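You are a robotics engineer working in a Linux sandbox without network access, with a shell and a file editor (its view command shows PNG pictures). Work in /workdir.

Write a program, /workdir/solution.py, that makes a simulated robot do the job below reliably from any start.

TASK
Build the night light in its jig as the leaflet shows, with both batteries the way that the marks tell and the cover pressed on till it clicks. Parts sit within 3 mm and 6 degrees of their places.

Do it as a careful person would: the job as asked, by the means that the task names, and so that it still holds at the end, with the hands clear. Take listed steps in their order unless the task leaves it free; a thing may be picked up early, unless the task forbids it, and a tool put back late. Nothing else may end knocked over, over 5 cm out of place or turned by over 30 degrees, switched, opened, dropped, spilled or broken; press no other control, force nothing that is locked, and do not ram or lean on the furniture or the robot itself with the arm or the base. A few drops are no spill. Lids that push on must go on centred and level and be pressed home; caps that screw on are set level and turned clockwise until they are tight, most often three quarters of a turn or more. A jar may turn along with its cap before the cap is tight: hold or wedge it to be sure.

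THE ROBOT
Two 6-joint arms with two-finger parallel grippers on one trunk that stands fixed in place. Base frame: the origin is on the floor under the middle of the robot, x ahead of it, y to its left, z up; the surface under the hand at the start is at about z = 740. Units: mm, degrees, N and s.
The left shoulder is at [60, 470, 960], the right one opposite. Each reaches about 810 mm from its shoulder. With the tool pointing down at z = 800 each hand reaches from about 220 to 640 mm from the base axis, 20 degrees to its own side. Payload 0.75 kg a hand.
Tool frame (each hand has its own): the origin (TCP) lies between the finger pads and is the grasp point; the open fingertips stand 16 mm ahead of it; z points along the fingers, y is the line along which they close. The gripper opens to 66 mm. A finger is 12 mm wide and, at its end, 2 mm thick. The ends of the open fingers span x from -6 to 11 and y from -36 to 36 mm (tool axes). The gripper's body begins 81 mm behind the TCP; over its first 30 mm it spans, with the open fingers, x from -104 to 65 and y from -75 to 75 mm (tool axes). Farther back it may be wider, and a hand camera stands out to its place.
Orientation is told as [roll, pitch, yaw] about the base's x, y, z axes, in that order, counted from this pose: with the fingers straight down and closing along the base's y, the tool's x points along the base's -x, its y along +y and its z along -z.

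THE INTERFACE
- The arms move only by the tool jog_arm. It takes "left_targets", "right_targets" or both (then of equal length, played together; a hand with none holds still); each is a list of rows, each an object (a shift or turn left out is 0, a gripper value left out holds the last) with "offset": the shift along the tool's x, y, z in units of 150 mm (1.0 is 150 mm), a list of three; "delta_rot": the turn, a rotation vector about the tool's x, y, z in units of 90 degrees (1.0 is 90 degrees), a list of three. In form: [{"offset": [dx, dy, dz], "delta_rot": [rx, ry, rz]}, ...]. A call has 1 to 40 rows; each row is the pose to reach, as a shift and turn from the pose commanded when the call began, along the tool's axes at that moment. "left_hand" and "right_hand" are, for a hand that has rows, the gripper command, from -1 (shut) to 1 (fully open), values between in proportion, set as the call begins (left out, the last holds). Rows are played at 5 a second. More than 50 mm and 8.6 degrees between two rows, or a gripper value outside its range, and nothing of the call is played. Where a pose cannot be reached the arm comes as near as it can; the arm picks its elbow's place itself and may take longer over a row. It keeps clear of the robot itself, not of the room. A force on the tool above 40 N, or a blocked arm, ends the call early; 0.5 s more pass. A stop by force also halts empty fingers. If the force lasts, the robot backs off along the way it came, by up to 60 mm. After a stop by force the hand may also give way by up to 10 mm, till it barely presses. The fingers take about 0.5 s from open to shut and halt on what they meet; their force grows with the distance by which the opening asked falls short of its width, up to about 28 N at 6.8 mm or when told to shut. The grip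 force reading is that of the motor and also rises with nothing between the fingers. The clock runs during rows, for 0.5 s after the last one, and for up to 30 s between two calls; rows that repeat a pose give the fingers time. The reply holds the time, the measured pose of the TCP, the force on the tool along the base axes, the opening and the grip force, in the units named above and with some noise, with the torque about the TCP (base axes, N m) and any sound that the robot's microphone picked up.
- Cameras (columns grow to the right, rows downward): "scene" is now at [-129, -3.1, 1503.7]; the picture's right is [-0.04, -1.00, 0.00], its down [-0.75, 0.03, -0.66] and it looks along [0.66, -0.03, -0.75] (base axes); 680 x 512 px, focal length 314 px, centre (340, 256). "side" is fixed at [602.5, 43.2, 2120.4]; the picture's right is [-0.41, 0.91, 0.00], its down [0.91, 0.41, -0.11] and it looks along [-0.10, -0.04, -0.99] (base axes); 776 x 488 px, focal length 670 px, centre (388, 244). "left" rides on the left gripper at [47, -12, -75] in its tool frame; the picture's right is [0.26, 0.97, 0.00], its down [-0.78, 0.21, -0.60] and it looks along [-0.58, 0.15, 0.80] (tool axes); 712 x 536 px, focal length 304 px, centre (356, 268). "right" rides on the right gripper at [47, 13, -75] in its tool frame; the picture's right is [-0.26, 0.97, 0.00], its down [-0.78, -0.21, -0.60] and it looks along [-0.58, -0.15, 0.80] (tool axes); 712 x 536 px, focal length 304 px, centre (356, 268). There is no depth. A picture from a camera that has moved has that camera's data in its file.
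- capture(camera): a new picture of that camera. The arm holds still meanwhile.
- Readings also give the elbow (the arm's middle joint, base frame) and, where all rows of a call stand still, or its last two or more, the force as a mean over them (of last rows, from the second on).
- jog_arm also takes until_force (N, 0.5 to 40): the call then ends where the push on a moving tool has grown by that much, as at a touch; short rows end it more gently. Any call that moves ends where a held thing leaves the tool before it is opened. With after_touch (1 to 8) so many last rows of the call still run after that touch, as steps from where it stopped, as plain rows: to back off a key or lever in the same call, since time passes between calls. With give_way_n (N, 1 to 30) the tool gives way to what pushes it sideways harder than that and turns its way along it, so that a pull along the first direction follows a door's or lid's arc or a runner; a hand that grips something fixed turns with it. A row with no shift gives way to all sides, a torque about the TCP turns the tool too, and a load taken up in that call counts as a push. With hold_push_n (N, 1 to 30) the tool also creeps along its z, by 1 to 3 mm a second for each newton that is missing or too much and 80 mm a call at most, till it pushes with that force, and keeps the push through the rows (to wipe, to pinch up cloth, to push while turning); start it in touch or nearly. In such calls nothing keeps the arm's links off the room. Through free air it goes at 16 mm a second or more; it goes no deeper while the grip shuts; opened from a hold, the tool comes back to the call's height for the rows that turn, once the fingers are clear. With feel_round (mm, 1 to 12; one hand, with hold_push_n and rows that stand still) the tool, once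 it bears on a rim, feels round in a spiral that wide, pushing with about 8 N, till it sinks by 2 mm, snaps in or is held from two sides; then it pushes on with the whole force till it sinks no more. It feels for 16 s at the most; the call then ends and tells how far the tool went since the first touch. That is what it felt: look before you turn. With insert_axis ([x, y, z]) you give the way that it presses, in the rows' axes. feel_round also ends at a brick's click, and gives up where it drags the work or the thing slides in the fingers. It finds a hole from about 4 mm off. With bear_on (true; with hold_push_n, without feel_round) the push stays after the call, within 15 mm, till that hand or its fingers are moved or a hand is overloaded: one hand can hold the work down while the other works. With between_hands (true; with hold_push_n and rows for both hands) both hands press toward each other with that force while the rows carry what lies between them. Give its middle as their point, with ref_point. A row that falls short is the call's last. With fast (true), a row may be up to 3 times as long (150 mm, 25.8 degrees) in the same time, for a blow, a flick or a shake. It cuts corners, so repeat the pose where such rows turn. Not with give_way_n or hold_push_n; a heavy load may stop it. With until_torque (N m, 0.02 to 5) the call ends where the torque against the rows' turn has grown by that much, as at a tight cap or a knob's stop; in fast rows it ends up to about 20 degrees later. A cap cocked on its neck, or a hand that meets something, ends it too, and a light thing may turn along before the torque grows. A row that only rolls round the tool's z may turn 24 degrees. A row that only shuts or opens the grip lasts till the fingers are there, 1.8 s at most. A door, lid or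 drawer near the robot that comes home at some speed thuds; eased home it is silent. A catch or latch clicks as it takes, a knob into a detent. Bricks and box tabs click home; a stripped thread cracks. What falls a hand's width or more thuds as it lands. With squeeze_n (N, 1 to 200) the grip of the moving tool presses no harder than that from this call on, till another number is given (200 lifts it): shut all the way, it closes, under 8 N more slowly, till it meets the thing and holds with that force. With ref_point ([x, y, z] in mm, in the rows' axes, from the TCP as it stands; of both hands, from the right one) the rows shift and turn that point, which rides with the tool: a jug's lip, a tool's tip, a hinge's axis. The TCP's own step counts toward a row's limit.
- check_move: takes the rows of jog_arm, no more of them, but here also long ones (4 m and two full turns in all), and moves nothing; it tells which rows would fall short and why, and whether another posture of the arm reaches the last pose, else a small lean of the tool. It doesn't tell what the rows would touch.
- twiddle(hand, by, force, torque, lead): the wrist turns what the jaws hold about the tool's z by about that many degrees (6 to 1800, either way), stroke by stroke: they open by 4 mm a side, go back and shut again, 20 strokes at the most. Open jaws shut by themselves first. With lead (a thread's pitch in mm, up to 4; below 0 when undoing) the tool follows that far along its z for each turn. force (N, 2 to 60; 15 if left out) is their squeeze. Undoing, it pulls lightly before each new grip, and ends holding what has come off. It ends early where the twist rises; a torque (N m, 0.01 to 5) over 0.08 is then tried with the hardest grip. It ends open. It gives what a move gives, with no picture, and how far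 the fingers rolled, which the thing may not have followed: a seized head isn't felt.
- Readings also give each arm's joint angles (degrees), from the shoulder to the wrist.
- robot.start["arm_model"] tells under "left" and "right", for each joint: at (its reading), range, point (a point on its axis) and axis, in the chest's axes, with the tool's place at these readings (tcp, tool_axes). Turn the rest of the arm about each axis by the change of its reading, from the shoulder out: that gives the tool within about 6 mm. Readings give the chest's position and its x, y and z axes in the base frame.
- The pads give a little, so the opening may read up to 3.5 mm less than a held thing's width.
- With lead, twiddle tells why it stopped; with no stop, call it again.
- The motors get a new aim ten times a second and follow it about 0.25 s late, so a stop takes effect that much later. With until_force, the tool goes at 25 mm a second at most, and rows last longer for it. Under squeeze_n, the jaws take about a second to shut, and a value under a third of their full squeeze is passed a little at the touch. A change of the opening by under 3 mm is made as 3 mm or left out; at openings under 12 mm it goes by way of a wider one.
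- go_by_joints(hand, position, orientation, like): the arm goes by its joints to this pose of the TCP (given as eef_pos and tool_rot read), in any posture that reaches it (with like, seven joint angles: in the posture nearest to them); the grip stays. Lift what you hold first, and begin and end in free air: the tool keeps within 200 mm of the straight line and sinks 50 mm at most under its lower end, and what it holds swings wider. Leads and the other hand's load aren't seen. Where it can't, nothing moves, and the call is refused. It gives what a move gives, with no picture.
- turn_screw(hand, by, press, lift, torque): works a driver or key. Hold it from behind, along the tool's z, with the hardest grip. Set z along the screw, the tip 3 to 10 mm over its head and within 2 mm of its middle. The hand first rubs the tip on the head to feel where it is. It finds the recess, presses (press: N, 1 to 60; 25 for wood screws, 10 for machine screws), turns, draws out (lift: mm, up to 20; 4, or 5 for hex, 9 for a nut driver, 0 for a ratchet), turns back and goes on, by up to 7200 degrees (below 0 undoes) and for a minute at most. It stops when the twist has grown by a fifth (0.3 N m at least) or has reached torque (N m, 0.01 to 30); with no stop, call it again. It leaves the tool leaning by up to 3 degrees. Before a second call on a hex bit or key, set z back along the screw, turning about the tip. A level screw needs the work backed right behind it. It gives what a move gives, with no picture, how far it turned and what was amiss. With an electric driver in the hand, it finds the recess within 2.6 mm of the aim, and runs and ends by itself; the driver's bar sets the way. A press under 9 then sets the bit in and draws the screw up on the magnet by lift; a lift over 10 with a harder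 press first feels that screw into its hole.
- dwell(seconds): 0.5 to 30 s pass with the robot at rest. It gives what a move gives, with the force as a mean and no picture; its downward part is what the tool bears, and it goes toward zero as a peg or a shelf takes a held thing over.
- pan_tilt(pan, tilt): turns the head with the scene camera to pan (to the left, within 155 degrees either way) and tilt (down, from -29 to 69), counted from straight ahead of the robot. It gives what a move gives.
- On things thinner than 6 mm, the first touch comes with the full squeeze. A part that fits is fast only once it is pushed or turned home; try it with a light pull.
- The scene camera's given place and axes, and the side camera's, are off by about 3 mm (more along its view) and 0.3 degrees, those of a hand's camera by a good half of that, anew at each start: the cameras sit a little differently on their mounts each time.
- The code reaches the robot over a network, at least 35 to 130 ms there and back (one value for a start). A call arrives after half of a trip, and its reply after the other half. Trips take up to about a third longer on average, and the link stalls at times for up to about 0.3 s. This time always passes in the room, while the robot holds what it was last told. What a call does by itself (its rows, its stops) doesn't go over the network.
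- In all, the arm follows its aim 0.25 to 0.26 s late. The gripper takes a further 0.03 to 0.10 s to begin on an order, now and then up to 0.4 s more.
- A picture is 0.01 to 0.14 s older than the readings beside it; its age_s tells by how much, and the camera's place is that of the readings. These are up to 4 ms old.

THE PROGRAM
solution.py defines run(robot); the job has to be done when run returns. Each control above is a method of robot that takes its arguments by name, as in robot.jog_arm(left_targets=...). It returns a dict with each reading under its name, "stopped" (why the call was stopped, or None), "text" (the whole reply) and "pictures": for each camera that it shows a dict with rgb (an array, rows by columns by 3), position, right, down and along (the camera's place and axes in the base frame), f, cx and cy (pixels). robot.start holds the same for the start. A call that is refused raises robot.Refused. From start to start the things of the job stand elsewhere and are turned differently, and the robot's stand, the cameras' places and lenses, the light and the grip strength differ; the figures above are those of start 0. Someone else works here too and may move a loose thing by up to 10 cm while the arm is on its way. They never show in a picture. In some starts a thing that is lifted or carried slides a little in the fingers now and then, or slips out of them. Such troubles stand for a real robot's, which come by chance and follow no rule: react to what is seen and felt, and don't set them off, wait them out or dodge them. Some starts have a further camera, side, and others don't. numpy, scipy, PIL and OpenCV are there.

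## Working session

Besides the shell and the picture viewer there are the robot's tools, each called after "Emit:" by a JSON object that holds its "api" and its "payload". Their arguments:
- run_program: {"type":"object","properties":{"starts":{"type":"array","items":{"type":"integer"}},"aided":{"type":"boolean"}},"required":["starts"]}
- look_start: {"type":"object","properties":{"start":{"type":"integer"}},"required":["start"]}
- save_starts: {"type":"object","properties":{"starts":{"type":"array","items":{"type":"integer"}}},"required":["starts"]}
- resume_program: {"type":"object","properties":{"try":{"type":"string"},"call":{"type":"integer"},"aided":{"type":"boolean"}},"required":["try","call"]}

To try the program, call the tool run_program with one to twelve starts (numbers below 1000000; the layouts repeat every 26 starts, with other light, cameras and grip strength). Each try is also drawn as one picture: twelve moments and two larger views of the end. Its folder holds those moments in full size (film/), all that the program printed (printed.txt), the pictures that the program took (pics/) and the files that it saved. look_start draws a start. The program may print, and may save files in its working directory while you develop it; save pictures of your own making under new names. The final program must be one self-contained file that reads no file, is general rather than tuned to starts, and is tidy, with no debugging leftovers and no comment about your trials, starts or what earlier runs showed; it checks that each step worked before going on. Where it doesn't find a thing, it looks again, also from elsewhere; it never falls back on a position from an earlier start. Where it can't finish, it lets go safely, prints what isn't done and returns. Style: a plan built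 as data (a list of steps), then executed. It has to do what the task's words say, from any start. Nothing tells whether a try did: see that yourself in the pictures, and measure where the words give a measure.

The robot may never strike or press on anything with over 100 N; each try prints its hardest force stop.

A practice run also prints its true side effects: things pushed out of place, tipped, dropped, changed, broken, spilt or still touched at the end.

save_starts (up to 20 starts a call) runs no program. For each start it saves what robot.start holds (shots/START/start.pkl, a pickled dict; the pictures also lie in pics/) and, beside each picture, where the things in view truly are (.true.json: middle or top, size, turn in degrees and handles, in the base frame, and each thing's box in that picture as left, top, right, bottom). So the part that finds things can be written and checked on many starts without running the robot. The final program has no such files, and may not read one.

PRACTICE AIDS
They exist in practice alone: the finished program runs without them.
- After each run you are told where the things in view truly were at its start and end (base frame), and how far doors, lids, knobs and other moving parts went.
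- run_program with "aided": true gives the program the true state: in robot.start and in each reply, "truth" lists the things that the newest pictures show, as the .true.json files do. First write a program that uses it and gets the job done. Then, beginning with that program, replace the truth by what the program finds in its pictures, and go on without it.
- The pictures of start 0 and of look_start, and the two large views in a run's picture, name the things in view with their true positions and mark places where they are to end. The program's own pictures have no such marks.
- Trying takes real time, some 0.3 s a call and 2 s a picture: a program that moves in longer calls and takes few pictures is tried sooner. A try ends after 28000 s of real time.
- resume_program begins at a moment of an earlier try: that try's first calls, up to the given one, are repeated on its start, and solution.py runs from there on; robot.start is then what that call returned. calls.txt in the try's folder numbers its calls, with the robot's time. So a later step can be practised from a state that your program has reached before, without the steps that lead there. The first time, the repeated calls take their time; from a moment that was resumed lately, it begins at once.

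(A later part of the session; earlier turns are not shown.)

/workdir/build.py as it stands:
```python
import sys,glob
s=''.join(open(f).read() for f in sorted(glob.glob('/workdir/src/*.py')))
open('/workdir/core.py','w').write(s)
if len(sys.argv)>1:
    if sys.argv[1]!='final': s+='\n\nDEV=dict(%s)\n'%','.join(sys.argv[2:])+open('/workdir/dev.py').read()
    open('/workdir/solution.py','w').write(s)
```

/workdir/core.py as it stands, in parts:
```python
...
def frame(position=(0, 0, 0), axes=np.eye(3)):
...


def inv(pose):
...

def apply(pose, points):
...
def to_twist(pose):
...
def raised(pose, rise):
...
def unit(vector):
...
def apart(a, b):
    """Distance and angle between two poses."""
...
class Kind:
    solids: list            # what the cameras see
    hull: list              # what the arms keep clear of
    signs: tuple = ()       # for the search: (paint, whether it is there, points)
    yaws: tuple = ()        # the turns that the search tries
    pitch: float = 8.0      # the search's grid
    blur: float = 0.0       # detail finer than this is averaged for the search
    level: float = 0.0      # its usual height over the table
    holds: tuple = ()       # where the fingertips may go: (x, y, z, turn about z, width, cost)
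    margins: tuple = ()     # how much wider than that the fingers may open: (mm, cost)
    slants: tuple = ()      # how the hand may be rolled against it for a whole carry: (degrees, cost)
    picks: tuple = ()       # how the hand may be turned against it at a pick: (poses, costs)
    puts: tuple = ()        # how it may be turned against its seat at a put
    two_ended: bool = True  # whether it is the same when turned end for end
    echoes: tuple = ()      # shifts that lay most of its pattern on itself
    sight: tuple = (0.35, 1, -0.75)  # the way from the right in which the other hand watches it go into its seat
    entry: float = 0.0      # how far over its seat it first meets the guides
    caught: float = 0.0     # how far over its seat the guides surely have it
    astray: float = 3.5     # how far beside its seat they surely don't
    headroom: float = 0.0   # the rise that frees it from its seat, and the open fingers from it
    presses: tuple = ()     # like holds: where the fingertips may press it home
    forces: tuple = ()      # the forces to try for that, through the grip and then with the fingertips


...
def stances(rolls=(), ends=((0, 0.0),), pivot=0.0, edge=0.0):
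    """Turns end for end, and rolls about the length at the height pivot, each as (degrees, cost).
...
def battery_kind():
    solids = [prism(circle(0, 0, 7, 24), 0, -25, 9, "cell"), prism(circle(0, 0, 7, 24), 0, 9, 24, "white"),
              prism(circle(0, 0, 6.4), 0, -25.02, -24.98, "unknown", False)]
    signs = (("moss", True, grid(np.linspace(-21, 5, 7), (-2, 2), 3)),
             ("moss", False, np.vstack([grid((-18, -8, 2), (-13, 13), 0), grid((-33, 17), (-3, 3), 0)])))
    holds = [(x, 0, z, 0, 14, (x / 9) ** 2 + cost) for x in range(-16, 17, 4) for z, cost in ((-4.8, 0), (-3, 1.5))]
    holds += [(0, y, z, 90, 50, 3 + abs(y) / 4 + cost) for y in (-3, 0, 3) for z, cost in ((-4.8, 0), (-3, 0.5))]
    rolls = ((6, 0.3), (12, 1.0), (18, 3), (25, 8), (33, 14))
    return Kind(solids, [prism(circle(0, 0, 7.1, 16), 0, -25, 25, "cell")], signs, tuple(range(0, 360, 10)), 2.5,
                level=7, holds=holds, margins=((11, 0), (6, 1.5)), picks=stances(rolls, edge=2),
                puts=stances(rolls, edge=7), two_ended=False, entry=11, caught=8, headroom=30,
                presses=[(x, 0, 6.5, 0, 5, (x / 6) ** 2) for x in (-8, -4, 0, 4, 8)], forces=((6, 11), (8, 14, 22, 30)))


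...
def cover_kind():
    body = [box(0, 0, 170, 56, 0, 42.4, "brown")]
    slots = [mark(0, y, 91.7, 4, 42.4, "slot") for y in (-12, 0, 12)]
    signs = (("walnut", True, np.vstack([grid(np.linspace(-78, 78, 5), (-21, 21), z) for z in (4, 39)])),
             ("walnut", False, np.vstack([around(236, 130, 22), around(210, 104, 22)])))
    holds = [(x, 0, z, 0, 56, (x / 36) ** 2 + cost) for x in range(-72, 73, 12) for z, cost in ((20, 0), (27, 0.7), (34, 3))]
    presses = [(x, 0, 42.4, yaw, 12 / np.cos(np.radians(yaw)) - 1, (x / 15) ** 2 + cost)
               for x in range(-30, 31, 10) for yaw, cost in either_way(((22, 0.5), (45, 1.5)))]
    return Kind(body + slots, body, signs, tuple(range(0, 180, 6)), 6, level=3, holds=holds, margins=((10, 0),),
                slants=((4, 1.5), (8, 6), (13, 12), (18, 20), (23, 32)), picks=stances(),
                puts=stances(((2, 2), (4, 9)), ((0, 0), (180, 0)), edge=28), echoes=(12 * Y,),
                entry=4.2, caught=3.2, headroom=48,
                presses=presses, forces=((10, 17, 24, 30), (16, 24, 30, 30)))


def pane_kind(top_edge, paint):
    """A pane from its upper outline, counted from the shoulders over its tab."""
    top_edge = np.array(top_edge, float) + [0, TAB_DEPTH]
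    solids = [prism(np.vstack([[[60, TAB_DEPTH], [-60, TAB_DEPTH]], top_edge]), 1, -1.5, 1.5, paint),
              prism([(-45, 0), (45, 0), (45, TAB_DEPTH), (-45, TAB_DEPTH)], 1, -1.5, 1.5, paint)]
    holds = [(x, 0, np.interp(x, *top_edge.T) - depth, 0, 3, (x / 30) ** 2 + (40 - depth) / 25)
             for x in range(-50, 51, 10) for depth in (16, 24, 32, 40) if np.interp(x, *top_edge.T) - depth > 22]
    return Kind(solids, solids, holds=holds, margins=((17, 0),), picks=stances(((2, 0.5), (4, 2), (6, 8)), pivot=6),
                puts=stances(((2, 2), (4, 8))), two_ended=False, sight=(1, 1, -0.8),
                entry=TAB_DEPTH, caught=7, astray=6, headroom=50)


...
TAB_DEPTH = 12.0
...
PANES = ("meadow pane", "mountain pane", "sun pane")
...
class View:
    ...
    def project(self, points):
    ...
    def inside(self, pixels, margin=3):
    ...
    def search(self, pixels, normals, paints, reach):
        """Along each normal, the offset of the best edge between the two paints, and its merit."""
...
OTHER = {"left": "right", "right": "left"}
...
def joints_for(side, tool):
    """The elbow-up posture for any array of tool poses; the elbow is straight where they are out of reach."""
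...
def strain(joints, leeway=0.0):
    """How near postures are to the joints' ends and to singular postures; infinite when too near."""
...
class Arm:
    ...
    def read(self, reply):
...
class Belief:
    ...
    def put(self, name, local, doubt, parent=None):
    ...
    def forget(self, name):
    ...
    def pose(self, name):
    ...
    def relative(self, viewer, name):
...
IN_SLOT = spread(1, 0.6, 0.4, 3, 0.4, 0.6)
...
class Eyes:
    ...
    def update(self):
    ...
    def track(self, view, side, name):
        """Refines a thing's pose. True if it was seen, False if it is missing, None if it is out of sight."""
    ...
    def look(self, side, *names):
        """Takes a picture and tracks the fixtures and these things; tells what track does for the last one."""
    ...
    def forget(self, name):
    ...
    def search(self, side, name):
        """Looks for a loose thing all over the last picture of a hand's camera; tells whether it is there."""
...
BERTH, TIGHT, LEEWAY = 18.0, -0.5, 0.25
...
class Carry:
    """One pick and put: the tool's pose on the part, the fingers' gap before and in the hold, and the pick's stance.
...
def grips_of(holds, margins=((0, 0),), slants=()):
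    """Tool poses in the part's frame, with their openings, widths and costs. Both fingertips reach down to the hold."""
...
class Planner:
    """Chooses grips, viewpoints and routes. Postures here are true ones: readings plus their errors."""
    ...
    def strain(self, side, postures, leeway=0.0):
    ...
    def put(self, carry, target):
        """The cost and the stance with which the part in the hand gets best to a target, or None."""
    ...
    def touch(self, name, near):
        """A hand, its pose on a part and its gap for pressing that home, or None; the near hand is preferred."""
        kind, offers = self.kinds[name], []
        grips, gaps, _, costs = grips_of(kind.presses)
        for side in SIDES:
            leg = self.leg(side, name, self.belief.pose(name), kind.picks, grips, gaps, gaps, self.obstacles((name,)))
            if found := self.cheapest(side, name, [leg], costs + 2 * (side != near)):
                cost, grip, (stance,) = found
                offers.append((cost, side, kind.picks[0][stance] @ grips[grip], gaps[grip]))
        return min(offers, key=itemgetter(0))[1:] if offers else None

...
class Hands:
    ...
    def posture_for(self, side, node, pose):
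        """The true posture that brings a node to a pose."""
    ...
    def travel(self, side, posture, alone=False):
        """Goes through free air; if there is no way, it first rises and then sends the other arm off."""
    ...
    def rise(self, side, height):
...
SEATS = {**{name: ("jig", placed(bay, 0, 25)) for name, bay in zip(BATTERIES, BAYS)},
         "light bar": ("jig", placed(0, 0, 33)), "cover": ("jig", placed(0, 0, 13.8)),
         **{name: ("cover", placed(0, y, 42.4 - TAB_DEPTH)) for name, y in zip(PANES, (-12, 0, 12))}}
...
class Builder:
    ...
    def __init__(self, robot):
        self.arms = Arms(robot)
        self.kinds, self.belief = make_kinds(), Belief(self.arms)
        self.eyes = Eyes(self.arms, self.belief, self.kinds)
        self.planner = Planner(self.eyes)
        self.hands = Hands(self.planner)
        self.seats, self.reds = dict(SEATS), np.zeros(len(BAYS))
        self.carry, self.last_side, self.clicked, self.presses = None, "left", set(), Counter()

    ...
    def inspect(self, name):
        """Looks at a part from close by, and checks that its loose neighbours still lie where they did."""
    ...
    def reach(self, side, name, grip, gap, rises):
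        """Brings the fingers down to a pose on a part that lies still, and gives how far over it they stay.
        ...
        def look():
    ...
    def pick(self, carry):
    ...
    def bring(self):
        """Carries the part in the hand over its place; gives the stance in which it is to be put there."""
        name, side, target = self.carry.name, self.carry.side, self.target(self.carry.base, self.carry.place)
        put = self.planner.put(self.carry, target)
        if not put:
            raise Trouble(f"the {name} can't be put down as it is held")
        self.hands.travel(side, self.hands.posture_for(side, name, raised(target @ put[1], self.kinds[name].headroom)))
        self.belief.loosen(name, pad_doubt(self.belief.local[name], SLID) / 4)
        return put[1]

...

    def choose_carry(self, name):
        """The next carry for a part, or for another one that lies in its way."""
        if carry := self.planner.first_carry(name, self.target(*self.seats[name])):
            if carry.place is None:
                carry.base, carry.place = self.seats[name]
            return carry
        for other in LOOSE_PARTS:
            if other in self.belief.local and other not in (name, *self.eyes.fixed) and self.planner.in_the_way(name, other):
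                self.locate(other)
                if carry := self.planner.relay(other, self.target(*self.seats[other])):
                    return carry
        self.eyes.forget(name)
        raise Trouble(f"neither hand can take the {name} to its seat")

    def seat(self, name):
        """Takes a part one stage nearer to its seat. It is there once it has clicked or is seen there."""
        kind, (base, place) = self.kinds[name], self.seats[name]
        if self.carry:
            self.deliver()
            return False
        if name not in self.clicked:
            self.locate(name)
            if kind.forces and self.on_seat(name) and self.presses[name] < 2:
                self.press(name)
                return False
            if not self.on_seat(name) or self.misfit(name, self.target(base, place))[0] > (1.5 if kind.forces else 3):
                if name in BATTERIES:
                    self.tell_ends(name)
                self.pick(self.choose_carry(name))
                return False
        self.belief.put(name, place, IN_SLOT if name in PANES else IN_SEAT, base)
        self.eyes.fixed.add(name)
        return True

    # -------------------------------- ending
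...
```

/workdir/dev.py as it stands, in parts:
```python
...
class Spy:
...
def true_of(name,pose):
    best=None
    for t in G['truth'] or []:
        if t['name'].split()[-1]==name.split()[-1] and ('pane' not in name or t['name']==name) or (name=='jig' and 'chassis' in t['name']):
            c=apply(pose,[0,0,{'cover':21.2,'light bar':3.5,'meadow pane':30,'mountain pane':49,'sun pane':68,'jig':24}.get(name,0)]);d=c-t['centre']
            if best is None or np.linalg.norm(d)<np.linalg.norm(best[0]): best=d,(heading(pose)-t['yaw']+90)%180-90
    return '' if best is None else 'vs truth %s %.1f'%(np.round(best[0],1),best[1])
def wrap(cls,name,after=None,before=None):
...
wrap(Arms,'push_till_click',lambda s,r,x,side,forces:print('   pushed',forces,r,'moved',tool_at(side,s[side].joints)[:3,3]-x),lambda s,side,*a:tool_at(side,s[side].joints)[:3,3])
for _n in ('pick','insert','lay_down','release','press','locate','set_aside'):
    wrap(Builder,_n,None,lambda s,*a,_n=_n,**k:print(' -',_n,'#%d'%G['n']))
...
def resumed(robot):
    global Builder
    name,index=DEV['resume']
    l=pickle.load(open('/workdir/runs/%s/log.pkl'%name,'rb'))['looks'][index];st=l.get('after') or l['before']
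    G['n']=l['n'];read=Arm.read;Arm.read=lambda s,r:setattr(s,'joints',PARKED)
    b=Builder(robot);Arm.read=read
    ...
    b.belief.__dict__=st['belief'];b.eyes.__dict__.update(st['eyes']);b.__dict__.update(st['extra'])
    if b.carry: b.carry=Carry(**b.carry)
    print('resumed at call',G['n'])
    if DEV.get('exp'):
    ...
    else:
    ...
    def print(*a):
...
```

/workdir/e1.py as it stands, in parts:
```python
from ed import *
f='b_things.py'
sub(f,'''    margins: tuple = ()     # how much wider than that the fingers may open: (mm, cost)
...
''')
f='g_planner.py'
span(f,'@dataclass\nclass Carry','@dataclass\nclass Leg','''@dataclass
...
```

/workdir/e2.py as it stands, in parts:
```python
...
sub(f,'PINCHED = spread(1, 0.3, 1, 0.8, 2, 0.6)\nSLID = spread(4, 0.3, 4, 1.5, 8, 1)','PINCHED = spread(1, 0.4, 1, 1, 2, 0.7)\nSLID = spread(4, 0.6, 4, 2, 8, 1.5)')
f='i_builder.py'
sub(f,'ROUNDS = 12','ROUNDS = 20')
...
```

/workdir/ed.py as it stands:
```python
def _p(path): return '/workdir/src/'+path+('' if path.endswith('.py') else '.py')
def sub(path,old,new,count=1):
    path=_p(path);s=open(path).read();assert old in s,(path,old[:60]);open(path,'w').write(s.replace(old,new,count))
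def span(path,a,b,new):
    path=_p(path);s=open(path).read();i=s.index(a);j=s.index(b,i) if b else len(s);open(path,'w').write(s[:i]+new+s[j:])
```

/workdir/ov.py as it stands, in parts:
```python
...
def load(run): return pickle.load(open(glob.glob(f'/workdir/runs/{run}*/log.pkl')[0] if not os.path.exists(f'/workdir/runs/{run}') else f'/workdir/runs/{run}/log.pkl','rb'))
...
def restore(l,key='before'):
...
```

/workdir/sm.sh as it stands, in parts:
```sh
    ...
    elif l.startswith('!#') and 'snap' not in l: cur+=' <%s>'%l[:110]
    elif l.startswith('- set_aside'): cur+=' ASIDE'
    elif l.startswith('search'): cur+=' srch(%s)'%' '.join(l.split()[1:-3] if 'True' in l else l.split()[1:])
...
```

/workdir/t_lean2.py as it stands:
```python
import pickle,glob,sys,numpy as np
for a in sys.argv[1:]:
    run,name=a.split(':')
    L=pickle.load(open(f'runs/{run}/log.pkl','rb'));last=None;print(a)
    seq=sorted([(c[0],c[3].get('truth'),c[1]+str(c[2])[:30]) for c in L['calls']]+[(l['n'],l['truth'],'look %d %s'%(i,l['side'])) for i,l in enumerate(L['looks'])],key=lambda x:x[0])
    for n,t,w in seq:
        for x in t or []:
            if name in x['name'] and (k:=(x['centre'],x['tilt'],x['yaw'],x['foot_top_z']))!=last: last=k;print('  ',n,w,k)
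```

```bash
cd /workdir && cat > t_lean3.py <<'E'
import pickle,glob,sys,numpy as np,re
for d in sorted(sum([glob.glob(f'runs/{r}_*/') for r in sys.argv[1:]],[])):
    L=pickle.load(open(d+'log.pkl','rb'));res={};cur=None
    for l in open(d+'dev.txt'):
        if l.startswith('=='): cur=' '.join(l.split()[3:5]) if 'pane' in l else None
        m=re.search(r'misfit (\d+) .*?\[(.*?)\]',l)
        if m and cur: res[cur]=int(m[1]),np.array(m[2].split(),float)
    out=''
    for p,(i,t) in res.items():
        tr=[x for x in L['looks'][i]['truth'] if x['name']==p];c=[x for x in L['looks'][i]['truth'] if 'cover' in x['name']]
        h={'m':30,'o':49,'u':68}[p[1] if p[1]!='e' else 'm']
        out+=' | %s roll %+.1f mid %+.1f true %+.0f (%d)'%(p[:4],t[3],t[1]-h*np.radians(t[3]),tr[0]['centre'][0]-c[0]['centre'][0]-{30:-12,49:0,68:12}[h],tr[0]['tilt']) if tr and c else ' | -'
    print(d[5:-1],out)
E
python t_lean3.py 027 028 029
```

```text
027_start37  | mead roll +0.2 mid +0.2 true +1 (0) | moun roll +0.2 mid +0.3 true +1 (0) | sun  roll -0.6 mid +0.3 true +0 (0)
027_start43  | mead roll +0.2 mid +0.1 true +1 (0) | moun roll -0.5 mid +0.4 true +0 (0) | sun  roll +0.2 mid -0.0 true +0 (0)
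027_start62  | mead roll -0.0 mid +0.1 true +1 (0) | moun roll +0.1 mid +0.1 true +0 (0) | sun  roll -0.2 mid +0.5 true +0 (0)
027_start64  | mead roll -1.3 mid -0.2 true +0 (0) | moun roll -0.5 mid -0.3 true +0 (0) | sun  roll +3.8 mid -4.2 true -5 (4)
027_start66  | mead roll +0.0 mid -0.5 true +0 (0) | moun roll -1.7 mid -1.3 true +0 (0) | sun  roll +2.3 mid -2.4 true -3 (3)
027_start76  | mead roll -0.3 mid -0.2 true +0 (0) | moun roll +0.4 mid -0.4 true +0 (0) | sun  roll -0.2 mid -0.4 true +0 (0)
027_start80  | mead roll +0.4 mid -0.0 true +0 (0) | moun roll +0.1 mid -0.2 true +0 (0) | sun  roll -0.2 mid +0.7 true +0 (0)
027_start81  | mead roll -0.5 mid -0.7 true -1 (0) | moun roll +0.5 mid -0.1 true +0 (0) | sun  roll -1.2 mid +0.6 true +0 (0)
027_start82  | mead roll -0.3 mid +0.3 true +1 (0) | moun roll -0.1 mid +0.4 true +1 (0) | sun  roll -0.5 mid +0.7 true +1 (0)
027_start83  | mead roll +0.6 mid +0.2 true +1 (0) | moun roll +0.8 mid -0.1 true +1 (0) | sun  roll +0.3 mid +0.0 true +0 (0)
027_start84  | mead roll +0.0 mid -0.1 true +0 (0) | moun roll +11.3 mid -13.4 true -10 (12) | sun  roll +2.0 mid -2.3 true -2 (2)
027_start85  | mead roll -0.1 mid +0.2 true +1 (0) | moun roll +0.5 mid +0.1 true +0 (0) | sun  roll +0.1 mid +0.4 true +0 (0)
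028_start64  | mead roll -0.0 mid +0.3 true +1 (0) | moun roll +0.1 mid -0.1 true +0 (0) | sun  roll -0.3 mid +0.7 true +0 (0)
028_start84  | mead roll +0.2 mid +0.1 true +0 (1) | moun roll +0.3 mid -0.2 true +0 (0) | sun  roll +0.5 mid -1.7 true -2 (2)
028_start86  | mead roll +0.1 mid -0.6 true +0 (0) | moun roll -0.7 mid +0.5 true +0 (0) | sun  roll +1.8 mid -1.9 true -2 (3)
028_start87  | mead roll +0.5 mid +0.1 true +0 (0) | moun roll +0.1 mid -0.3 true +0 (0) | sun  roll -0.2 mid +0.5 true +0 (0)
028_start88  | mead roll -0.0 mid -0.2 true +0 (0) | moun roll -0.2 mid -1.3 true -3 (4) | sun  roll -0.2 mid +0.7 true +0 (0)
028_start89  | mead roll +0.5 mid -0.5 true +0 (1) | moun roll +0.5 mid +0.3 true +0 (0) | sun  roll -0.9 mid +1.5 true +0 (0)
028_start90 
028_start91  | mead roll +0.4 mid +0.1 true +1 (0) | moun roll +1.0 mid -0.7 true -1 (0) | sun  roll -0.1 mid +0.4 true +0 (0)
028_start92  | mead roll -0.7 mid -1.0 true -1 (0) | moun roll -2.4 mid +0.5 true -1 (0) | sun  roll +3.4 mid -4.2 true -5 (4)
028_start93  | mead roll -0.8 mid -0.3 true +0 (0) | moun roll +0.0 mid +0.6 true +0 (0) | sun  roll -0.3 mid +0.3 true +0 (0)
028_start94  | mead roll +0.1 mid +0.7 true +1 (0) | moun roll -1.3 mid +0.0 true +0 (0) | sun  roll -3.4 mid +7.7 true +5 (4)
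028_start95 
029_start100  | mead roll +0.3 mid +0.0 true +1 (0) | moun roll -0.1 mid +0.7 true +1 (0) | sun  roll -1.4 mid -0.8 true +1 (0)
029_start101  | mead roll -0.2 mid -0.2 true +0 (0) | moun roll +0.2 mid -0.6 true +0 (0) | sun  roll -1.0 mid -0.1 true +0 (0)
029_start102  | mead roll -0.5 mid -0.1 true +0 (0) | moun roll -0.4 mid -0.5 true +0 (0) | sun  roll -0.2 mid +0.5 true +0 (0)
029_start103  | mead roll +0.1 mid +0.0 true +1 (0) | moun roll -0.5 mid +0.0 true +1 (0) | sun  roll +0.2 mid +1.0 true +1 (0)
029_start104  | mead roll +0.5 mid -0.1 true +1 (0) | moun roll +0.1 mid -0.1 true +1 (0) | sun  roll +0.2 mid -0.2 true +0 (0)
029_start105  | mead roll +0.1 mid -0.2 true +0 (0) | moun roll +0.3 mid +0.1 true +0 (0) | sun  roll -0.0 mid +0.4 true +1 (0)
029_start106  | mead roll -0.2 mid -0.2 true +0 (0) | moun roll +0.3 mid -0.2 true +0 (0) | sun  roll +4.0 mid -4.4 true -5 (4)
029_start90  | mead roll -0.8 mid -0.8 true -1 (0) | moun roll -0.2 mid +0.6 true +0 (0) | sun  roll -0.2 mid +0.4 true +0 (0)
029_start96  | mead roll -0.1 mid +0.1 true +0 (0) | moun roll -0.4 mid +0.2 true +0 (0) | sun  roll -0.6 mid +0.0 true +0 (0)
029_start97  | mead roll +0.1 mid +0.1 true +0 (0) | moun roll -0.1 mid -0.4 true +0 (0) | sun  roll +0.2 mid +0.4 true +0 (0)
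029_start98  | mead roll -1.0 mid -0.4 true +1 (0) | moun roll -0.0 mid +0.9 true +0 (0) | sun  roll +0.0 mid -0.3 true +0 (0)
029_start99  | mead roll -0.1 mid -0.2 true +0 (0) | moun roll -0.7 mid +0.3 true +0 (0) | sun  roll -0.4 mid +0.2 true +0 (0)
```

```bash
cd /workdir && cat > t_lean4.py <<'E'
from ov import *
import re
for d in sorted(sum([glob.glob(f'runs/{r}_*/') for r in sys.argv[1:]],[])):
    L=pickle.load(open(d+'log.pkl','rb'))['looks'];res={};cur=None
    for l in open(d+'dev.txt'):
        if l.startswith('=='): cur=' '.join(l.split()[3:5]) if 'pane' in l else None
        m=re.search(r'misfit (\d+) ',l)
        if m and cur: res[cur]=int(m[1])
    out=''
    for p,i in res.items():
        if 'mead' in p: continue
        tr=[x for x in L[i]['truth'] if x['name']==p];c=[x for x in L[i]['truth'] if 'cover' in x['name']]
        h={'o':49,'u':68}[p[1]];place=SEATS[p][1]
        e,v,_=restore(L[i-1],'before');b=e.belief;b.put(p,place,IN_SLOT,'cover');out+=' | %s true %+.0f (%d)'%(p[:4],tr[0]['centre'][0]-c[0]['centre'][0]-{49:0,68:12}[h],tr[0]['tilt'])
        for k in (i-1,i):
            e2,v,_=restore(L[k],'before');e.arms=e2.arms;e.update()
            for n in ('jig','tray','rack','cover'): e.track(v,L[k]['side'],n)
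            r=e.track(v,L[k]['side'],p);t=to_twist(inv(place)@b.local[p]);sd=np.sqrt(b.doubt[b.slot[p],b.slot[p]][3,3])
            out+=' %5s %+.1f(%.1f) mid %+.1f'%(r,t[3],sd,t[1]-h*np.radians(t[3]))
    print(d[5:-1],out)
E
python t_lean4.py 027 028 029
```

```text
027_start37  | moun true +1 (0)  True +0.0(0.5) mid +0.1  None +0.0(0.5) mid +0.1 | sun  true +0 (0)  True +0.1(0.5) mid -0.2  None +0.1(0.5) mid -0.2
027_start43  | moun true +0 (0)  True +0.1(0.4) mid +0.0  None +0.1(0.5) mid +0.0 | sun  true +0 (0)  True +0.1(0.4) mid +0.0  None +0.1(0.5) mid +0.0
027_start62  | moun true +0 (0)  True +0.1(0.5) mid -0.0  None +0.1(0.5) mid -0.0 | sun  true +0 (0)  True +0.6(0.5) mid -0.6  None +0.6(0.5) mid -0.6
027_start64  | moun true +0 (0)  True +0.0(0.4) mid -0.1  None +0.0(0.5) mid -0.1 | sun  true -5 (4)  True +4.0(0.4) mid -4.5  True +3.8(0.3) mid -4.3
027_start66  | moun true +0 (0)  True +0.0(0.5) mid +0.0  None +0.0(0.6) mid +0.0 | sun  true -3 (3)  True +2.6(0.4) mid -3.0  True +2.4(0.2) mid -2.5
027_start76  | moun true +0 (0)  True +0.5(0.5) mid -0.6  None +0.5(0.5) mid -0.6 | sun  true +0 (0)  True +0.1(0.4) mid -0.1  None +0.1(0.5) mid -0.1
027_start80  | moun true +0 (0)  True +0.2(0.5) mid -0.3  None +0.2(0.5) mid -0.3 | sun  true +0 (0)  True -0.0(0.4) mid +0.2  None -0.1(0.5) mid +0.2
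027_start81  | moun true +0 (0)  True +0.4(0.5) mid -0.4  None +0.4(0.5) mid -0.4 | sun  true +0 (0)  True +0.0(0.5) mid +0.0  None +0.0(0.5) mid +0.0
027_start82  | moun true +1 (0)  True -0.1(0.5) mid +0.2  None -0.1(0.5) mid +0.2 | sun  true +1 (0)  True -0.3(0.4) mid +0.5  None -0.3(0.5) mid +0.5
027_start83  | moun true +1 (0)  True +0.5(0.5) mid -0.4  None +0.5(0.5) mid -0.4 | sun  true +0 (0)  True +0.1(0.4) mid -0.1  None +0.1(0.5) mid -0.1
027_start84  | moun true -10 (12)  True +11.4(0.6) mid -13.3  None +11.4(0.6) mid -13.3 | sun  true -2 (2)  True +2.4(0.4) mid -2.8  None +2.4(0.5) mid -2.8
027_start85  | moun true +0 (0)  True +0.4(0.5) mid -0.4  None +0.4(0.6) mid -0.4 | sun  true +0 (0)  True -0.4(0.5) mid +0.5  None -0.4(0.5) mid +0.5
028_start64  | moun true +0 (0)  True +0.2(0.4) mid -0.2  None +0.2(0.5) mid -0.2 | sun  true +0 (0)  True -0.0(0.4) mid +0.1  None -0.0(0.5) mid +0.1
028_start84  | moun true +0 (0)  True +0.1(0.5) mid -0.1  None +0.1(0.5) mid -0.1 | sun  true -2 (2)  True +1.7(0.4) mid -2.1  None +1.7(0.5) mid -2.1
028_start86  | moun true +0 (0)  True -0.0(0.5) mid -0.0  None -0.0(0.5) mid -0.0 | sun  true -2 (3)  True +1.9(0.4) mid -2.2  True +1.9(0.3) mid -2.0
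028_start87  | moun true +0 (0)  True +0.1(0.5) mid -0.2  None +0.1(0.5) mid -0.2 | sun  true +0 (0)  True -0.1(0.4) mid +0.2  None -0.1(0.5) mid +0.2
028_start88  | moun true -3 (4)  True +3.5(0.5) mid -2.9  None +3.5(0.5) mid -2.9 | sun  true +0 (0)  True -0.0(0.5) mid +0.0  None -0.0(0.5) mid +0.0
028_start89  | moun true +0 (0)  True -0.0(0.5) mid +0.1  None -0.0(0.5) mid +0.1 | sun  true +0 (0)  True -0.1(0.4) mid +0.2  None -0.1(0.5) mid +0.2
028_start90 
028_start91  | moun true -1 (0)  True +0.6(0.5) mid -0.8  None +0.6(0.5) mid -0.8 | sun  true +0 (0)  True +0.1(0.4) mid -0.1  None +0.1(0.5) mid -0.1
028_start92  | moun true -1 (0)  True +0.2(0.5) mid -0.3  None +0.2(0.5) mid -0.3 | sun  true -5 (4)  True +3.9(0.4) mid -4.6  None +3.9(0.4) mid -4.6
028_start93  | moun true +0 (0)  True -0.1(0.5) mid +0.2  None -0.2(0.5) mid +0.2 | sun  true +0 (0)  True +0.0(0.5) mid +0.1  None +0.0(0.6) mid +0.1
028_start94  | moun true +0 (0)  True +0.0(0.5) mid +0.0  None +0.0(0.5) mid +0.0 | sun  true +5 (4)  True -4.2(0.5) mid +5.0  None -4.2(0.5) mid +5.0
028_start95 
029_start100  | moun true +1 (0)  True +0.1(0.5) mid +0.0  None +0.1(0.5) mid +0.0 | sun  true +1 (0)  True -0.2(0.4) mid +0.3  None -0.2(0.4) mid +0.3
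029_start101  | moun true +0 (0)  True +0.4(0.5) mid -0.6  None +0.3(0.5) mid -0.5 | sun  true +0 (0)  True +0.2(0.4) mid -0.2  None +0.2(0.5) mid -0.2
029_start102  | moun true +0 (0)  True +0.1(0.5) mid -0.1  None +0.1(0.5) mid -0.1 | sun  true +0 (0)  True +0.1(0.4) mid -0.1  None +0.1(0.5) mid -0.1
029_start103  | moun true +1 (0)  True -0.0(0.6) mid +0.1  None -0.0(0.6) mid +0.1 | sun  true +1 (0)  True -0.2(0.5) mid +0.4  None -0.2(0.5) mid +0.4
029_start104  | moun true +1 (0)  True +0.2(0.5) mid -0.2  None +0.2(0.5) mid -0.2 | sun  true +0 (0)  True +0.4(0.4) mid -0.5  None +0.4(0.5) mid -0.5
029_start105  | moun true +0 (0)  True +0.2(0.5) mid -0.1  None +0.1(0.5) mid -0.1 | sun  true +1 (0)  True +0.0(0.4) mid +0.2  None +0.0(0.4) mid +0.2
029_start106  | moun true +0 (0)  True +0.3(0.4) mid -0.2  None +0.3(0.5) mid -0.2 | sun  true -5 (4)  True +4.2(0.4) mid -4.8  True +4.1(0.3) mid -4.5
029_start90  | moun true +0 (0)  True -0.2(0.4) mid +0.2  None -0.2(0.5) mid +0.2 | sun  true +0 (0)  True -0.1(0.4) mid +0.4  None -0.1(0.5) mid +0.4
029_start96  | moun true +0 (0)  True +0.2(0.5) mid -0.1  None +0.2(0.5) mid -0.1 | sun  true +0 (0)  True +0.4(0.4) mid -0.3  None +0.4(0.5) mid -0.3
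029_start97  | moun true +0 (0)  True +0.5(0.5) mid -0.6  None +0.5(0.5) mid -0.6 | sun  true +0 (0)  True +0.0(0.4) mid +0.1  None +0.0(0.5) mid +0.1
029_start98  | moun true +0 (0)  True +0.1(0.5) mid +0.1  None +0.1(0.5) mid +0.1 | sun  true +0 (0)  True +0.5(0.4) mid -0.4  None +0.5(0.4) mid -0.4
029_start99  | moun true +0 (0)  True +0.1(0.5) mid -0.1  None +0.1(0.5) mid -0.1 | sun  true +0 (0)  True +0.3(0.4) mid -0.3  None +0.2(0.5) mid -0.3
```

```bash
cd /workdir && python - <<'E'
from ed import *
sub('b_things','''    presses: tuple = ()     # like holds: where the fingertips may press it home
    forces: tuple = ()      # the forces to try for that, through the grip and then with the fingertips
''','''    standoff: float = 0.0   # how far behind its seat it arrives, to be clear of its neighbour
    touches: tuple = ()     # like holds: where the fingertips may press it home or stand it upright
    tilts: tuple = ()       # like picks: how the hand may be turned for that
    forces: tuple = ()      # the forces to press it home with, through the grip and then with the fingertips
''')
sub('b_things','''                presses=[(x, 0, 6.5, 0, 5, (x / 6) ** 2) for x in (-8, -4, 0, 4, 8)], forces=((6, 11), (8, 14, 22, 30)))''',
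'''                touches=[(x, 0, 6.5, 0, 5, (x / 6) ** 2) for x in (-8, -4, 0, 4, 8)], tilts=stances(rolls, edge=2),
                forces=((6, 11), (8, 14, 22, 30)))''')
sub('b_things','''    presses = [(x, 0, 42.4''','''    touches = [(x, 0, 42.4''')
sub('b_things','''                entry=4.2, caught=3.2, headroom=48,
                presses=presses, forces=((10, 17, 24, 30), (16, 24, 30, 30)))''','''                entry=4.2, caught=3.2, headroom=48, touches=touches, tilts=stances(),
                forces=((10, 17, 24, 30), (16, 24, 30, 30)))''')
sub('b_things','''    return Kind(solids, solids, holds=holds, margins=((17, 0),), picks=stances(((2, 0.5), (4, 2), (6, 8)), pivot=6),
                puts=stances(((2, 2), (4, 8))), two_ended=False, sight=(1, 1, -0.8),
                entry=TAB_DEPTH, caught=7, astray=6, headroom=50)''','''    crest = top_edge[:, 1].max() - 14
    return Kind(solids, solids, holds=holds, margins=((17, 0),), picks=stances(((2, 0.5), (4, 2), (6, 8)), pivot=6),
                puts=stances(((2, 2), (4, 8))), two_ended=False, sight=(1, 1, -0.8),
                entry=TAB_DEPTH, caught=7, astray=6, headroom=50, standoff=10,
                touches=[(x, 0, crest, 0, 34, (x / 10) ** 2) for x in (-12, -6, 0, 6, 12)],
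                tilts=stances(((4, 0.5), (8, 2), (12, 5)), pivot=crest))''')
sub('g_planner','''"""A hand, its pose on a part and its gap for pressing that home, or None; the near hand is preferred."""''','''"""A hand, its pose on a seated part and its gap for touching that, or None; the near hand is preferred."""''')
sub('g_planner','grips_of(kind.presses)','grips_of(kind.touches)')
sub('g_planner','''self.belief.pose(name), kind.picks, grips, gaps, gaps,''','''self.belief.pose(name), kind.tilts, grips, gaps, gaps,''')
sub('g_planner','''kind.picks[0][stance] @ grips[grip], gaps[grip]))''','''kind.tilts[0][stance] @ grips[grip], gaps[grip]))''')
sub('i_builder','self.presses','self.touches',99)
sub('i_builder','''        self.hands.travel(side, self.hands.posture_for(side, name, raised(target @ put[1], self.kinds[name].headroom)))
''','''        above = raised(target @ put[1] @ frame(self.kinds[name].standoff * Y), self.kinds[name].headroom)
        self.hands.travel(side, self.hands.posture_for(side, name, above))
''')
sub('i_builder','''    def choose_carry(self, name):''','''    def leans(self, name):
        """Whether a pane, which has some play in its slot, is out of plumb."""
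        base, place = self.seats[name]
        self.belief.put(name, place, IN_SLOT, base)
        seen = self.eyes.look(OTHER[self.last_side], base, name) or self.inspect(name)
        return seen and apart(place, self.belief.local[name])[1] > 1.5

    def stand_up(self, name):
        """Closes the fingers loosely round the top of a pane, where that should be, and opens them again."""
        base, place = self.seats[name]
        self.belief.put(name, place, IN_SLOT, base)
        self.touches[name] += 1
        if touch := self.planner.touch(name, self.last_side):
            side, grip, gap = touch
            self.reach(side, name, grip, gap, (24, 16, 8))
            for width in (5, gap):
                self.hands.grip(side, width)
            self.hands.rise(side, self.kinds[name].headroom)

    def choose_carry(self, name):''')
sub('i_builder','''                self.pick(self.choose_carry(name))
                return False
''','''                self.pick(self.choose_carry(name))
                return False
            if name in PANES and self.touches[name] < 4 and self.leans(name):
                self.stand_up(name)
                return False
''')
s=open('dev.py').read()
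s=s.replace("for _n in ('pick',","wrap(Builder,'leans',lambda s,r,x,name:print('   leans' if r else '   ~leans',np.round(to_twist(inv(s.seats[name][1])@s.belief.local[name]),1)))\nfor _n in ('stand_up','pick',")
s=s.replace("    if b.carry: b.carry=Carry(**b.carry)","    if b.carry: b.carry=Carry(**b.carry)\n    b.touches=st['extra'].get('presses',b.touches)")
open('dev.py','w').write(s)
s=open('sm.sh').read()
s=s.replace("    elif l.startswith('- set_aside')","    elif l.startswith('- stand_up'): cur+=' UP'\n    elif l.startswith('- set_aside')")
open('sm.sh','w').write(s)
E
python build.py dev; cat > t_up.py <<'E'
from ov import *
import re
for run in sys.argv[1:]:
    L=load(run)['looks'];l=L[-1];e,v,_=restore(l,'after');P=Planner(e);b=e.belief
    for n in PANES[::-1]:
        base,place=SEATS[n];b.put(n,place,IN_SLOT,base)
        t=P.touch(n,'right')
        q=joints_for(t[0],b.pose(n)@t[1])-b.local[t[0]]
        print(run,n,t[0],'tip',apply(t[1],[3,0,16]),'lean %.0f roll %.0f'%(np.degrees(np.arctan2(t[1][0,2],-t[1][2,2])),np.degrees(np.arcsin(t[1][1,2]))),q,strain(q))
        b.forget(n)
    for l in L:
        st=l['before']
        if st['extra']['carry'] and st['extra']['carry']['name']=='sun pane': break
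    e,v,_=restore(l,'before');P=Planner(e);b=e.belief;c=Carry(**st['extra']['carry']);T=b.pose('cover')@SEATS['sun pane'][1];put=P.put(c,T)
    for so in (0,10):
        q=joints_for(c.side,raised(T@put[1]@frame(so*Y),50)@b.relative(c.name,c.side))-b.local[c.side];print('   standoff',so,q,strain(q,1))
E
python t_up.py 029_start106 028_start92 028_start84 027_start66 028_start94
```

```text
029_start106 sun pane right tip [ -3.46   0.   126.53] lean -60 roll 0 [29.89 54.76 48.1  62.08 58.62 95.53] 0.0
029_start106 mountain pane right tip [-2.97  0.   87.82] lean -48 roll 0 [ 32.69  55.86  46.32  47.27  58.58 105.61] 0.007417301389834784
029_start106 meadow pane right tip [-2.68  0.   49.45] lean -42 roll 0 [ 34.63  57.12  48.2   41.36  56.57 108.39] 0.0
   standoff 0 [ 29.06  51.14  47.77  53.56  62.15 102.38] 0.0
   standoff 10 [ 28.58  54.11  42.07  52.49  64.18 104.53] 0.20611440794505437
028_start92 sun pane right tip [  2.2   -0.33 126.94] lean -72 roll 1 [23.34 62.86 40.53 70.85 66.91 77.63] 0.7130394547148421
028_start92 mountain pane right tip [-3.46 -0.3  88.42] lean -60 roll 2 [26.03 61.   43.72 58.25 62.28 83.52] 0.1376594757976964
028_start92 meadow pane right tip [-2.97 -0.26 49.81] lean -48 roll 3 [28.92 60.49 45.13 44.42 59.21 91.88] 0.04545002495176962
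   standoff 0 [ 24.77  59.73  30.    33.85  76.01 104.97] 2.2482018303083198
   standoff 10 [ 24.4   69.34  10.8   32.61  83.73 110.79] 48.93107087359188
028_start84 sun pane right tip [  8.35  -0.64 126.72] lean -66 roll 3 [27.07 64.16 33.87 65.3  60.36 89.03] 2.345199417984655
028_start84 mountain pane right tip [ 2.54 -0.6  88.39] lean -60 roll 4 [29.09 63.15 39.45 60.67 56.17 88.99] 0.9263365358801925
028_start84 meadow pane right tip [ 3.03 -0.52 49.78] lean -48 roll 5 [32.08 62.6  40.96 45.77 53.35 98.98] 0.6006178576301053
   standoff 0 [ 25.43  60.71  29.92  49.32  69.64 106.33] 2.289995102588239
   standoff 10 [ 25.02  70.27  10.79  47.01  76.09 113.77] 76.68444872578198
027_start66 sun pane right tip [  2.2   -0.33 126.94] lean -72 roll 1 [23.36 62.53 41.15 71.02 66.71 77.24] 0.5640492659872819
027_start66 mountain pane right tip [-3.46 -0.3  88.42] lean -60 roll 2 [26.05 60.71 44.27 58.41 62.01 83.22] 0.09027807739096451
027_start66 meadow pane right tip [-2.97 -0.26 49.81] lean -48 roll 3 [28.95 60.23 45.62 44.53 58.9  91.68] 0.02364397461926514
   standoff 0 [ 24.8   58.96  30.95  33.84  75.68 104.84] 2.0078984588304403
   standoff 10 [ 24.43  67.83  13.28  32.65  82.79 110.18] 23.409220830083218
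028_start94 sun pane left tip [  2.68   0.   125.55] lean 42 roll 0 [ 31.64  48.04  51.35  35.54  61.06 107.32] 0.0
028_start94 mountain pane right tip [-3.46  0.   88.43] lean -60 roll 0 [34.25 61.27 42.68 64.5  52.72 97.32] 0.22810979185236774
028_start94 meadow pane right tip [-3.24  0.   50.15] lean -54 roll 0 [35.87 62.09 44.85 58.76 50.47 99.7 ] 0.23117155993141886
   standoff 0 [ 31.96  57.16  40.07  61.01  57.97 103.05] 0.3933525778361229
   standoff 10 [ 31.44  60.93  32.65  59.3   60.32 106.34] 1.6484884386567746
```

```bash
cd /workdir && python - <<'E'
from ed import *
sub('i_builder','''        above = raised(target @ put[1] @ frame(self.kinds[name].standoff * Y), self.kinds[name].headroom)
        self.hands.travel(side, self.hands.posture_for(side, name, above))
''','''        above, backs = raised(target @ put[1], self.kinds[name].headroom), np.linspace(0, self.kinds[name].standoff, 5)
        postures = np.array([self.hands.posture_for(side, name, above @ frame(back * Y)) for back in backs])
        self.hands.travel(side, postures[np.argmin(self.planner.strain(side, postures, LEEWAY) - backs / 2)])
''')
E
python build.py dev; for r in 029_start106 028_start94 028_start92 028_start88 027_start66 027_start64; do echo $r; grep -A400 -e 'seat sun' runs/$r/dev.txt | grep -B1 -A6 -e '- release' | grep -e look -e release; done; grep -A400 -e 'seat moun' runs/028_start88/dev.txt | grep -m1 -A6 -e '- release'; cat exp.py | head -40
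```

```text
029_start106
 - release #319
 look 113 (#322) left
 look 114 (#323) right
028_start94
 - release #300
 look 108 (#303) left
 look 109 (#304) right
028_start92
 - release #337
 look 118 (#340) left
 look 119 (#341) right
028_start88
 - release #301
 look 106 (#304) left
 look 107 (#305) right
027_start66
 - release #387
 look 135 (#390) left
 look 136 (#391) right
027_start64
 - release #353
 look 124 (#356) left
 look 125 (#357) right
 - release #267
 - locate #269
 look 92 (#270) left
    ~92 mountain pane True 0.90 of 54 s1.8 moved [-1.9  0.6  0.7  0.2  1.8 -0.7] vs truth [ 4.9 -7.2 -5.3] -1.0
 look 93 (#271) right
   misfit 93 over -3.2 beside 2.2 [-0.6 -1.5 -4.5 -0.2  1.6 -0.8] vs truth [ 4.9 -7.2 -5.3] -1.0
   misfit 93 over -3.2 beside 2.2 [-0.6 -1.5 -4.5 -0.2  1.6 -0.8] vs truth [ 4.9 -7.2 -5.3] -1.0
```

```bash
cd /workdir && python build.py dev "resume=('029_start106',113)"
```

```text
(no output)
```

Emit:
{"api": "resume_program", "payload": {"try": "029_start106", "call": 322, "aided": true}}

```text
start 106: the program ran to its end; ended at 586 s after 21 calls; force stops 0; side effects: none; picture: runs/030_start106/film.png
truly, at the start (base frame, mm): light bar middle [550.0, 260.0, 759.0], turned -90.0 degrees; meadow pane middle [485.0, -250.0, 776.0], turned -90.0 degrees; mountain pane middle [550.0, -250.0, 795.0], turned -90.0 degrees; sun pane middle [615.0, -250.0, 814.0], turned -90.0 degrees; battery middle [532.0, 146.0, 747.0], turned 170.0 degrees; battery middle [478.0, 407.0, 747.0], turned -132.0 degrees; wooden cover middle [654.0, 302.0, 769.0], turned -111.0 degrees; night light chassis middle [540.0, 0.0, 764.0], turned -90.0 degrees
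truly, at the end (base frame, mm): light bar middle [540.0, -1.0, 777.0], turned -90.0 degrees; meadow pane middle [528.0, 0.0, 815.0], turned -90.0 degrees; mountain pane middle [540.0, 0.0, 834.0], turned -90.0 degrees; sun pane middle [552.0, 0.0, 852.0], turned -90.0 degrees; battery middle [540.0, -30.0, 766.0], turned -90.0 degrees; battery middle [540.0, 28.0, 766.0], turned -90.0 degrees; wooden cover middle [540.0, -1.0, 775.0], turned -90.0 degrees
The night light is built.
calls 343 pictures 9 real 46 cpu 3 MB 174
```

```bash
cd /workdir; cat runs/030_start106/dev.txt | cut -c1-170; python t_lean2.py 030_start106:sun;  python build.py dev "resume=('028_start92',118)"
```

```text
resumed at call 322
== 0 seat sun pane #322
 - locate #322
 look 0 (#323) left
    ~0 sun pane True 0.97 of 59 s0.3 moved [-0.1  0.1  0.1  0.1  0.  -0. ] vs truth [-1.9  8.  -0.4] 1.0
 look 1 (#324) right
    ~1 sun pane True 0.90 of 58 s0.9 moved [ 0.4  0.7  0.3  0.5 -0.3 -0.1] vs truth [-1.9  7.9 -0.1] 0.8
   misfit 1 over -0.1 beside 0.7 [-0.6  0.3 -0.5  4.   0.5  0.1] vs truth [-1.9  7.9 -0.1] 0.8
   misfit 1 over -0.1 beside 0.7 [-0.6  0.3 -0.5  4.   0.5  0.1] vs truth [-1.9  7.9 -0.1] 0.8
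   misfit 1 over -0.1 beside 0.7 [-0.6  0.3 -0.5  4.   0.5  0.1] vs truth [-1.9  7.9 -0.1] 0.8
 look 2 (#325) left
    ~2 sun pane True 0.94 of 60 s1.5 moved [-0.4  0.1 -0.1  4.1  0.1  0.2] vs truth [-2.2  8.1  0.3] 0.9
   leans [-0.4  0.1 -0.   4.1  0.1  0.2]
 - stand_up #325
   ~travel #327 right [549.  -5. 965.] q [ 31.  52.  43.  59.  61. 101.]
 look 3 (#328) right
   ~trim [ 22.8   0.  -13.6  -0.1  -0.   -0.5]
 look 4 (#330) right
   ~trim [15.8  1.  -9.6 -0.3 -0.2  0.1]
 look 5 (#332) right
    ?5 cover True 0.61 of 126 s0.7 / 0.73 of 179 s0.1 moved [ 0.1 -0.3 -0.1 -0.1 -0.  -0. ] vs truth [-2.3  8.6  0.3] 0.7
   ~trim [ 9.3  0.3 -4.7  0.   0.1 -0.4]
 - locate #338
 look 6 (#339) left
    ~6 sun pane True 0.90 of 59 s0.5 moved [-0.2  0.1 -0.  -0.   0.1  0.2] vs truth [-2.4  8.   0.5] 0.9
 look 7 (#340) right
   misfit 7 over 0.1 beside 0.3 [-0.2  0.1  0.  -0.   0.1  0.2] vs truth [-2.4  8.   0.5] 0.9
   misfit 7 over 0.1 beside 0.3 [-0.2  0.1  0.  -0.   0.1  0.2] vs truth [-2.4  8.   0.5] 0.9
   misfit 7 over 0.1 beside 0.3 [-0.2  0.1  0.  -0.   0.1  0.2] vs truth [-2.4  8.   0.5] 0.9
 look 8 (#341) left
    ~8 sun pane True 0.90 of 59 s0.5 moved [-0.3  0.1  0.   0.   0.1  0.1] vs truth [-2.4  8.   0.5] 0.9
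   ~leans [-0.3  0.1  0.   0.   0.1  0.1]
== 1 withdraw #341
   ~travel #342 left [ 419.  469. 1036.] q [ 0.  0. 95.  0. 85.  0.]
   ~travel #343 right [ 418. -469. 1036.] q [ 0.  0. 95.  0. 85.  0.]
The night light is built.
calls 343 pictures 9 real 46 cpu 3 MB 174
030_start106:sun
   323 look 0 left ([547.0, 0.0, 852.0], 4, -90.0, [785.0, 920.0])
   336 jog_arm{'right_hand': -0.848484848484 ([552.0, 0.0, 852.0], 0, -90.0, [785.0, 920.0])
```

Emit:
{"api": "resume_program", "payload": {"try": "028_start92", "call": 340, "aided": true}}

```text
start 92: the program ran to its end; ended at 614 s after 21 calls; force stops 0; side effects: none; picture: runs/031_start92/film.png
truly, at the start (base frame, mm): light bar middle [600.0, 210.0, 759.0], turned -90.0 degrees; meadow pane middle [535.0, -300.0, 776.0], turned -90.0 degrees; mountain pane middle [600.0, -300.0, 795.0], turned -90.0 degrees; sun pane middle [665.0, -300.0, 814.0], turned -90.0 degrees; battery middle [446.0, -53.0, 747.0], turned 100.0 degrees; battery middle [662.0, 211.0, 755.0], turned -12.0 degrees; wooden cover middle [454.0, 207.0, 766.0], turned 73.0 degrees
truly, at the end (base frame, mm): light bar middle [590.0, -50.0, 777.0], turned -90.0 degrees; meadow pane middle [577.0, -50.0, 815.0], turned -90.0 degrees; mountain pane middle [590.0, -50.0, 834.0], turned -90.0 degrees; sun pane middle [602.0, -50.0, 852.0], turned -90.0 degrees; battery middle [590.0, -79.0, 765.0], turned -90.0 degrees; battery middle [590.0, -21.0, 765.0], turned -91.0 degrees; wooden cover middle [590.0, -50.0, 775.0], turned 90.0 degrees
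The night light is built.
calls 361 pictures 9 real 49 cpu 4 MB 180
```

```bash
cd /workdir && ls -la v pics | head -60; cat > t_yaw.py <<'E'
import pickle,glob,sys,numpy as np,collections
C=collections.Counter()
for d in sorted(sum([glob.glob(f'runs/{r}_*/log.pkl') for r in sys.argv[1:]],[])):
    L=pickle.load(open(d,'rb'));last={}
    for l in L['looks']:
        for x in l['truth'] or []: last[x['name']]=x
    C[tuple((n,round(last[n]['yaw']/90)) for n in ('light bar','wooden cover') if n in last)]+=1
print(C)
E
python t_yaw.py 02[3-9]
```

```text
pics:
total 8
drwxr-xr-x 2 agent agent 4096 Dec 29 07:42 .
drwxr-xr-x 9 agent agent 4096 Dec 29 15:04 ..

v:
total 20288
drwxr-xr-x 2 agent agent    4096 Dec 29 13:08 .
drwxr-xr-x 9 agent agent    4096 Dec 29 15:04 ..
-rw-r--r-- 1 agent agent 1412307 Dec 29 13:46 a.png
-rw-r--r-- 1 agent agent 2947921 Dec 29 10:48 b.png
-rw-r--r-- 1 agent agent 1320375 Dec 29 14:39 m.png
-rw-r--r-- 1 agent agent    1102 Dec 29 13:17 p1.txt
-rw-r--r-- 1 agent agent    1675 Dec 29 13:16 p2.txt
-rw-r--r-- 1 agent agent     396 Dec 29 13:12 s2.txt
-rw-r--r-- 1 agent agent 3558415 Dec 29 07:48 side0.png
-rw-r--r-- 1 agent agent 3314011 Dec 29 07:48 side12.png
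-rw-r--r-- 1 agent agent 3501181 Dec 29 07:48 side18.png
-rw-r--r-- 1 agent agent 1162867 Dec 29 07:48 side24.png
-rw-r--r-- 1 agent agent 3524209 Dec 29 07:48 side6.png
Counter({(('light bar', -1), ('wooden cover', -1)): 25, (('light bar', -1), ('wooden cover', 1)): 22, (('light bar', -1), ('wooden cover', 0)): 1})
```

```bash
cd /workdir && cat > t_leaf.py <<'E'
from ov import *
# rectify the leaflet from the hand pictures that see it best
best=[]
for run in ('028_start95','029_start98','029_start105','029_start103','029_start96'):
    for i,l in enumerate(load(run)['looks']):
        if l['side']=='scene' or 'after' not in l: continue
        e,v,p=restore(l,'after')
        if 'leaflet' not in e.belief.local: continue
        cam=e.belief.pose(l['side']+' camera');P=inv(cam)@e.belief.pose('leaflet')
        u,w=np.meshgrid(np.arange(-225,225,.3),np.arange(315,-10,-.3))
        pts=apply(P,np.stack([u,.446*w,.895*w],-1));pix=v.project(pts)
        ins=v.inside(pix[::20,::20])&(pts[::20,::20,2]>20)
        if ins.mean()<.5: continue
        im=cv2.remap(p['rgb'],pix.astype(np.float32),None,cv2.INTER_CUBIC)
        face=abs(unit(P[:3,3]+P[:3,:3]@[0,67,134])@(P[:3,:3]@[0,.895,-.446]))
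        best.append(((im[::20,::20].mean(-1)>120).mean()*face/np.linalg.norm(pts[500,700]),run,i,im))
best.sort(key=lambda x:-x[0]);print([b[:3] for b in best[:5]])
cv2.imwrite('v/m.png',best[0][3][:,:,::-1])
E
python t_leaf.py
```

```text
[(np.float64(0.0015398413646687125), '029_start96', 101), (np.float64(0.0015371822485438728), '029_start96', 85), (np.float64(0.0014981236646659409), '029_start96', 93), (np.float64(0.001491699396700205), '029_start96', 99), (np.float64(0.0014508923013599713), '029_start96', 87)]
```

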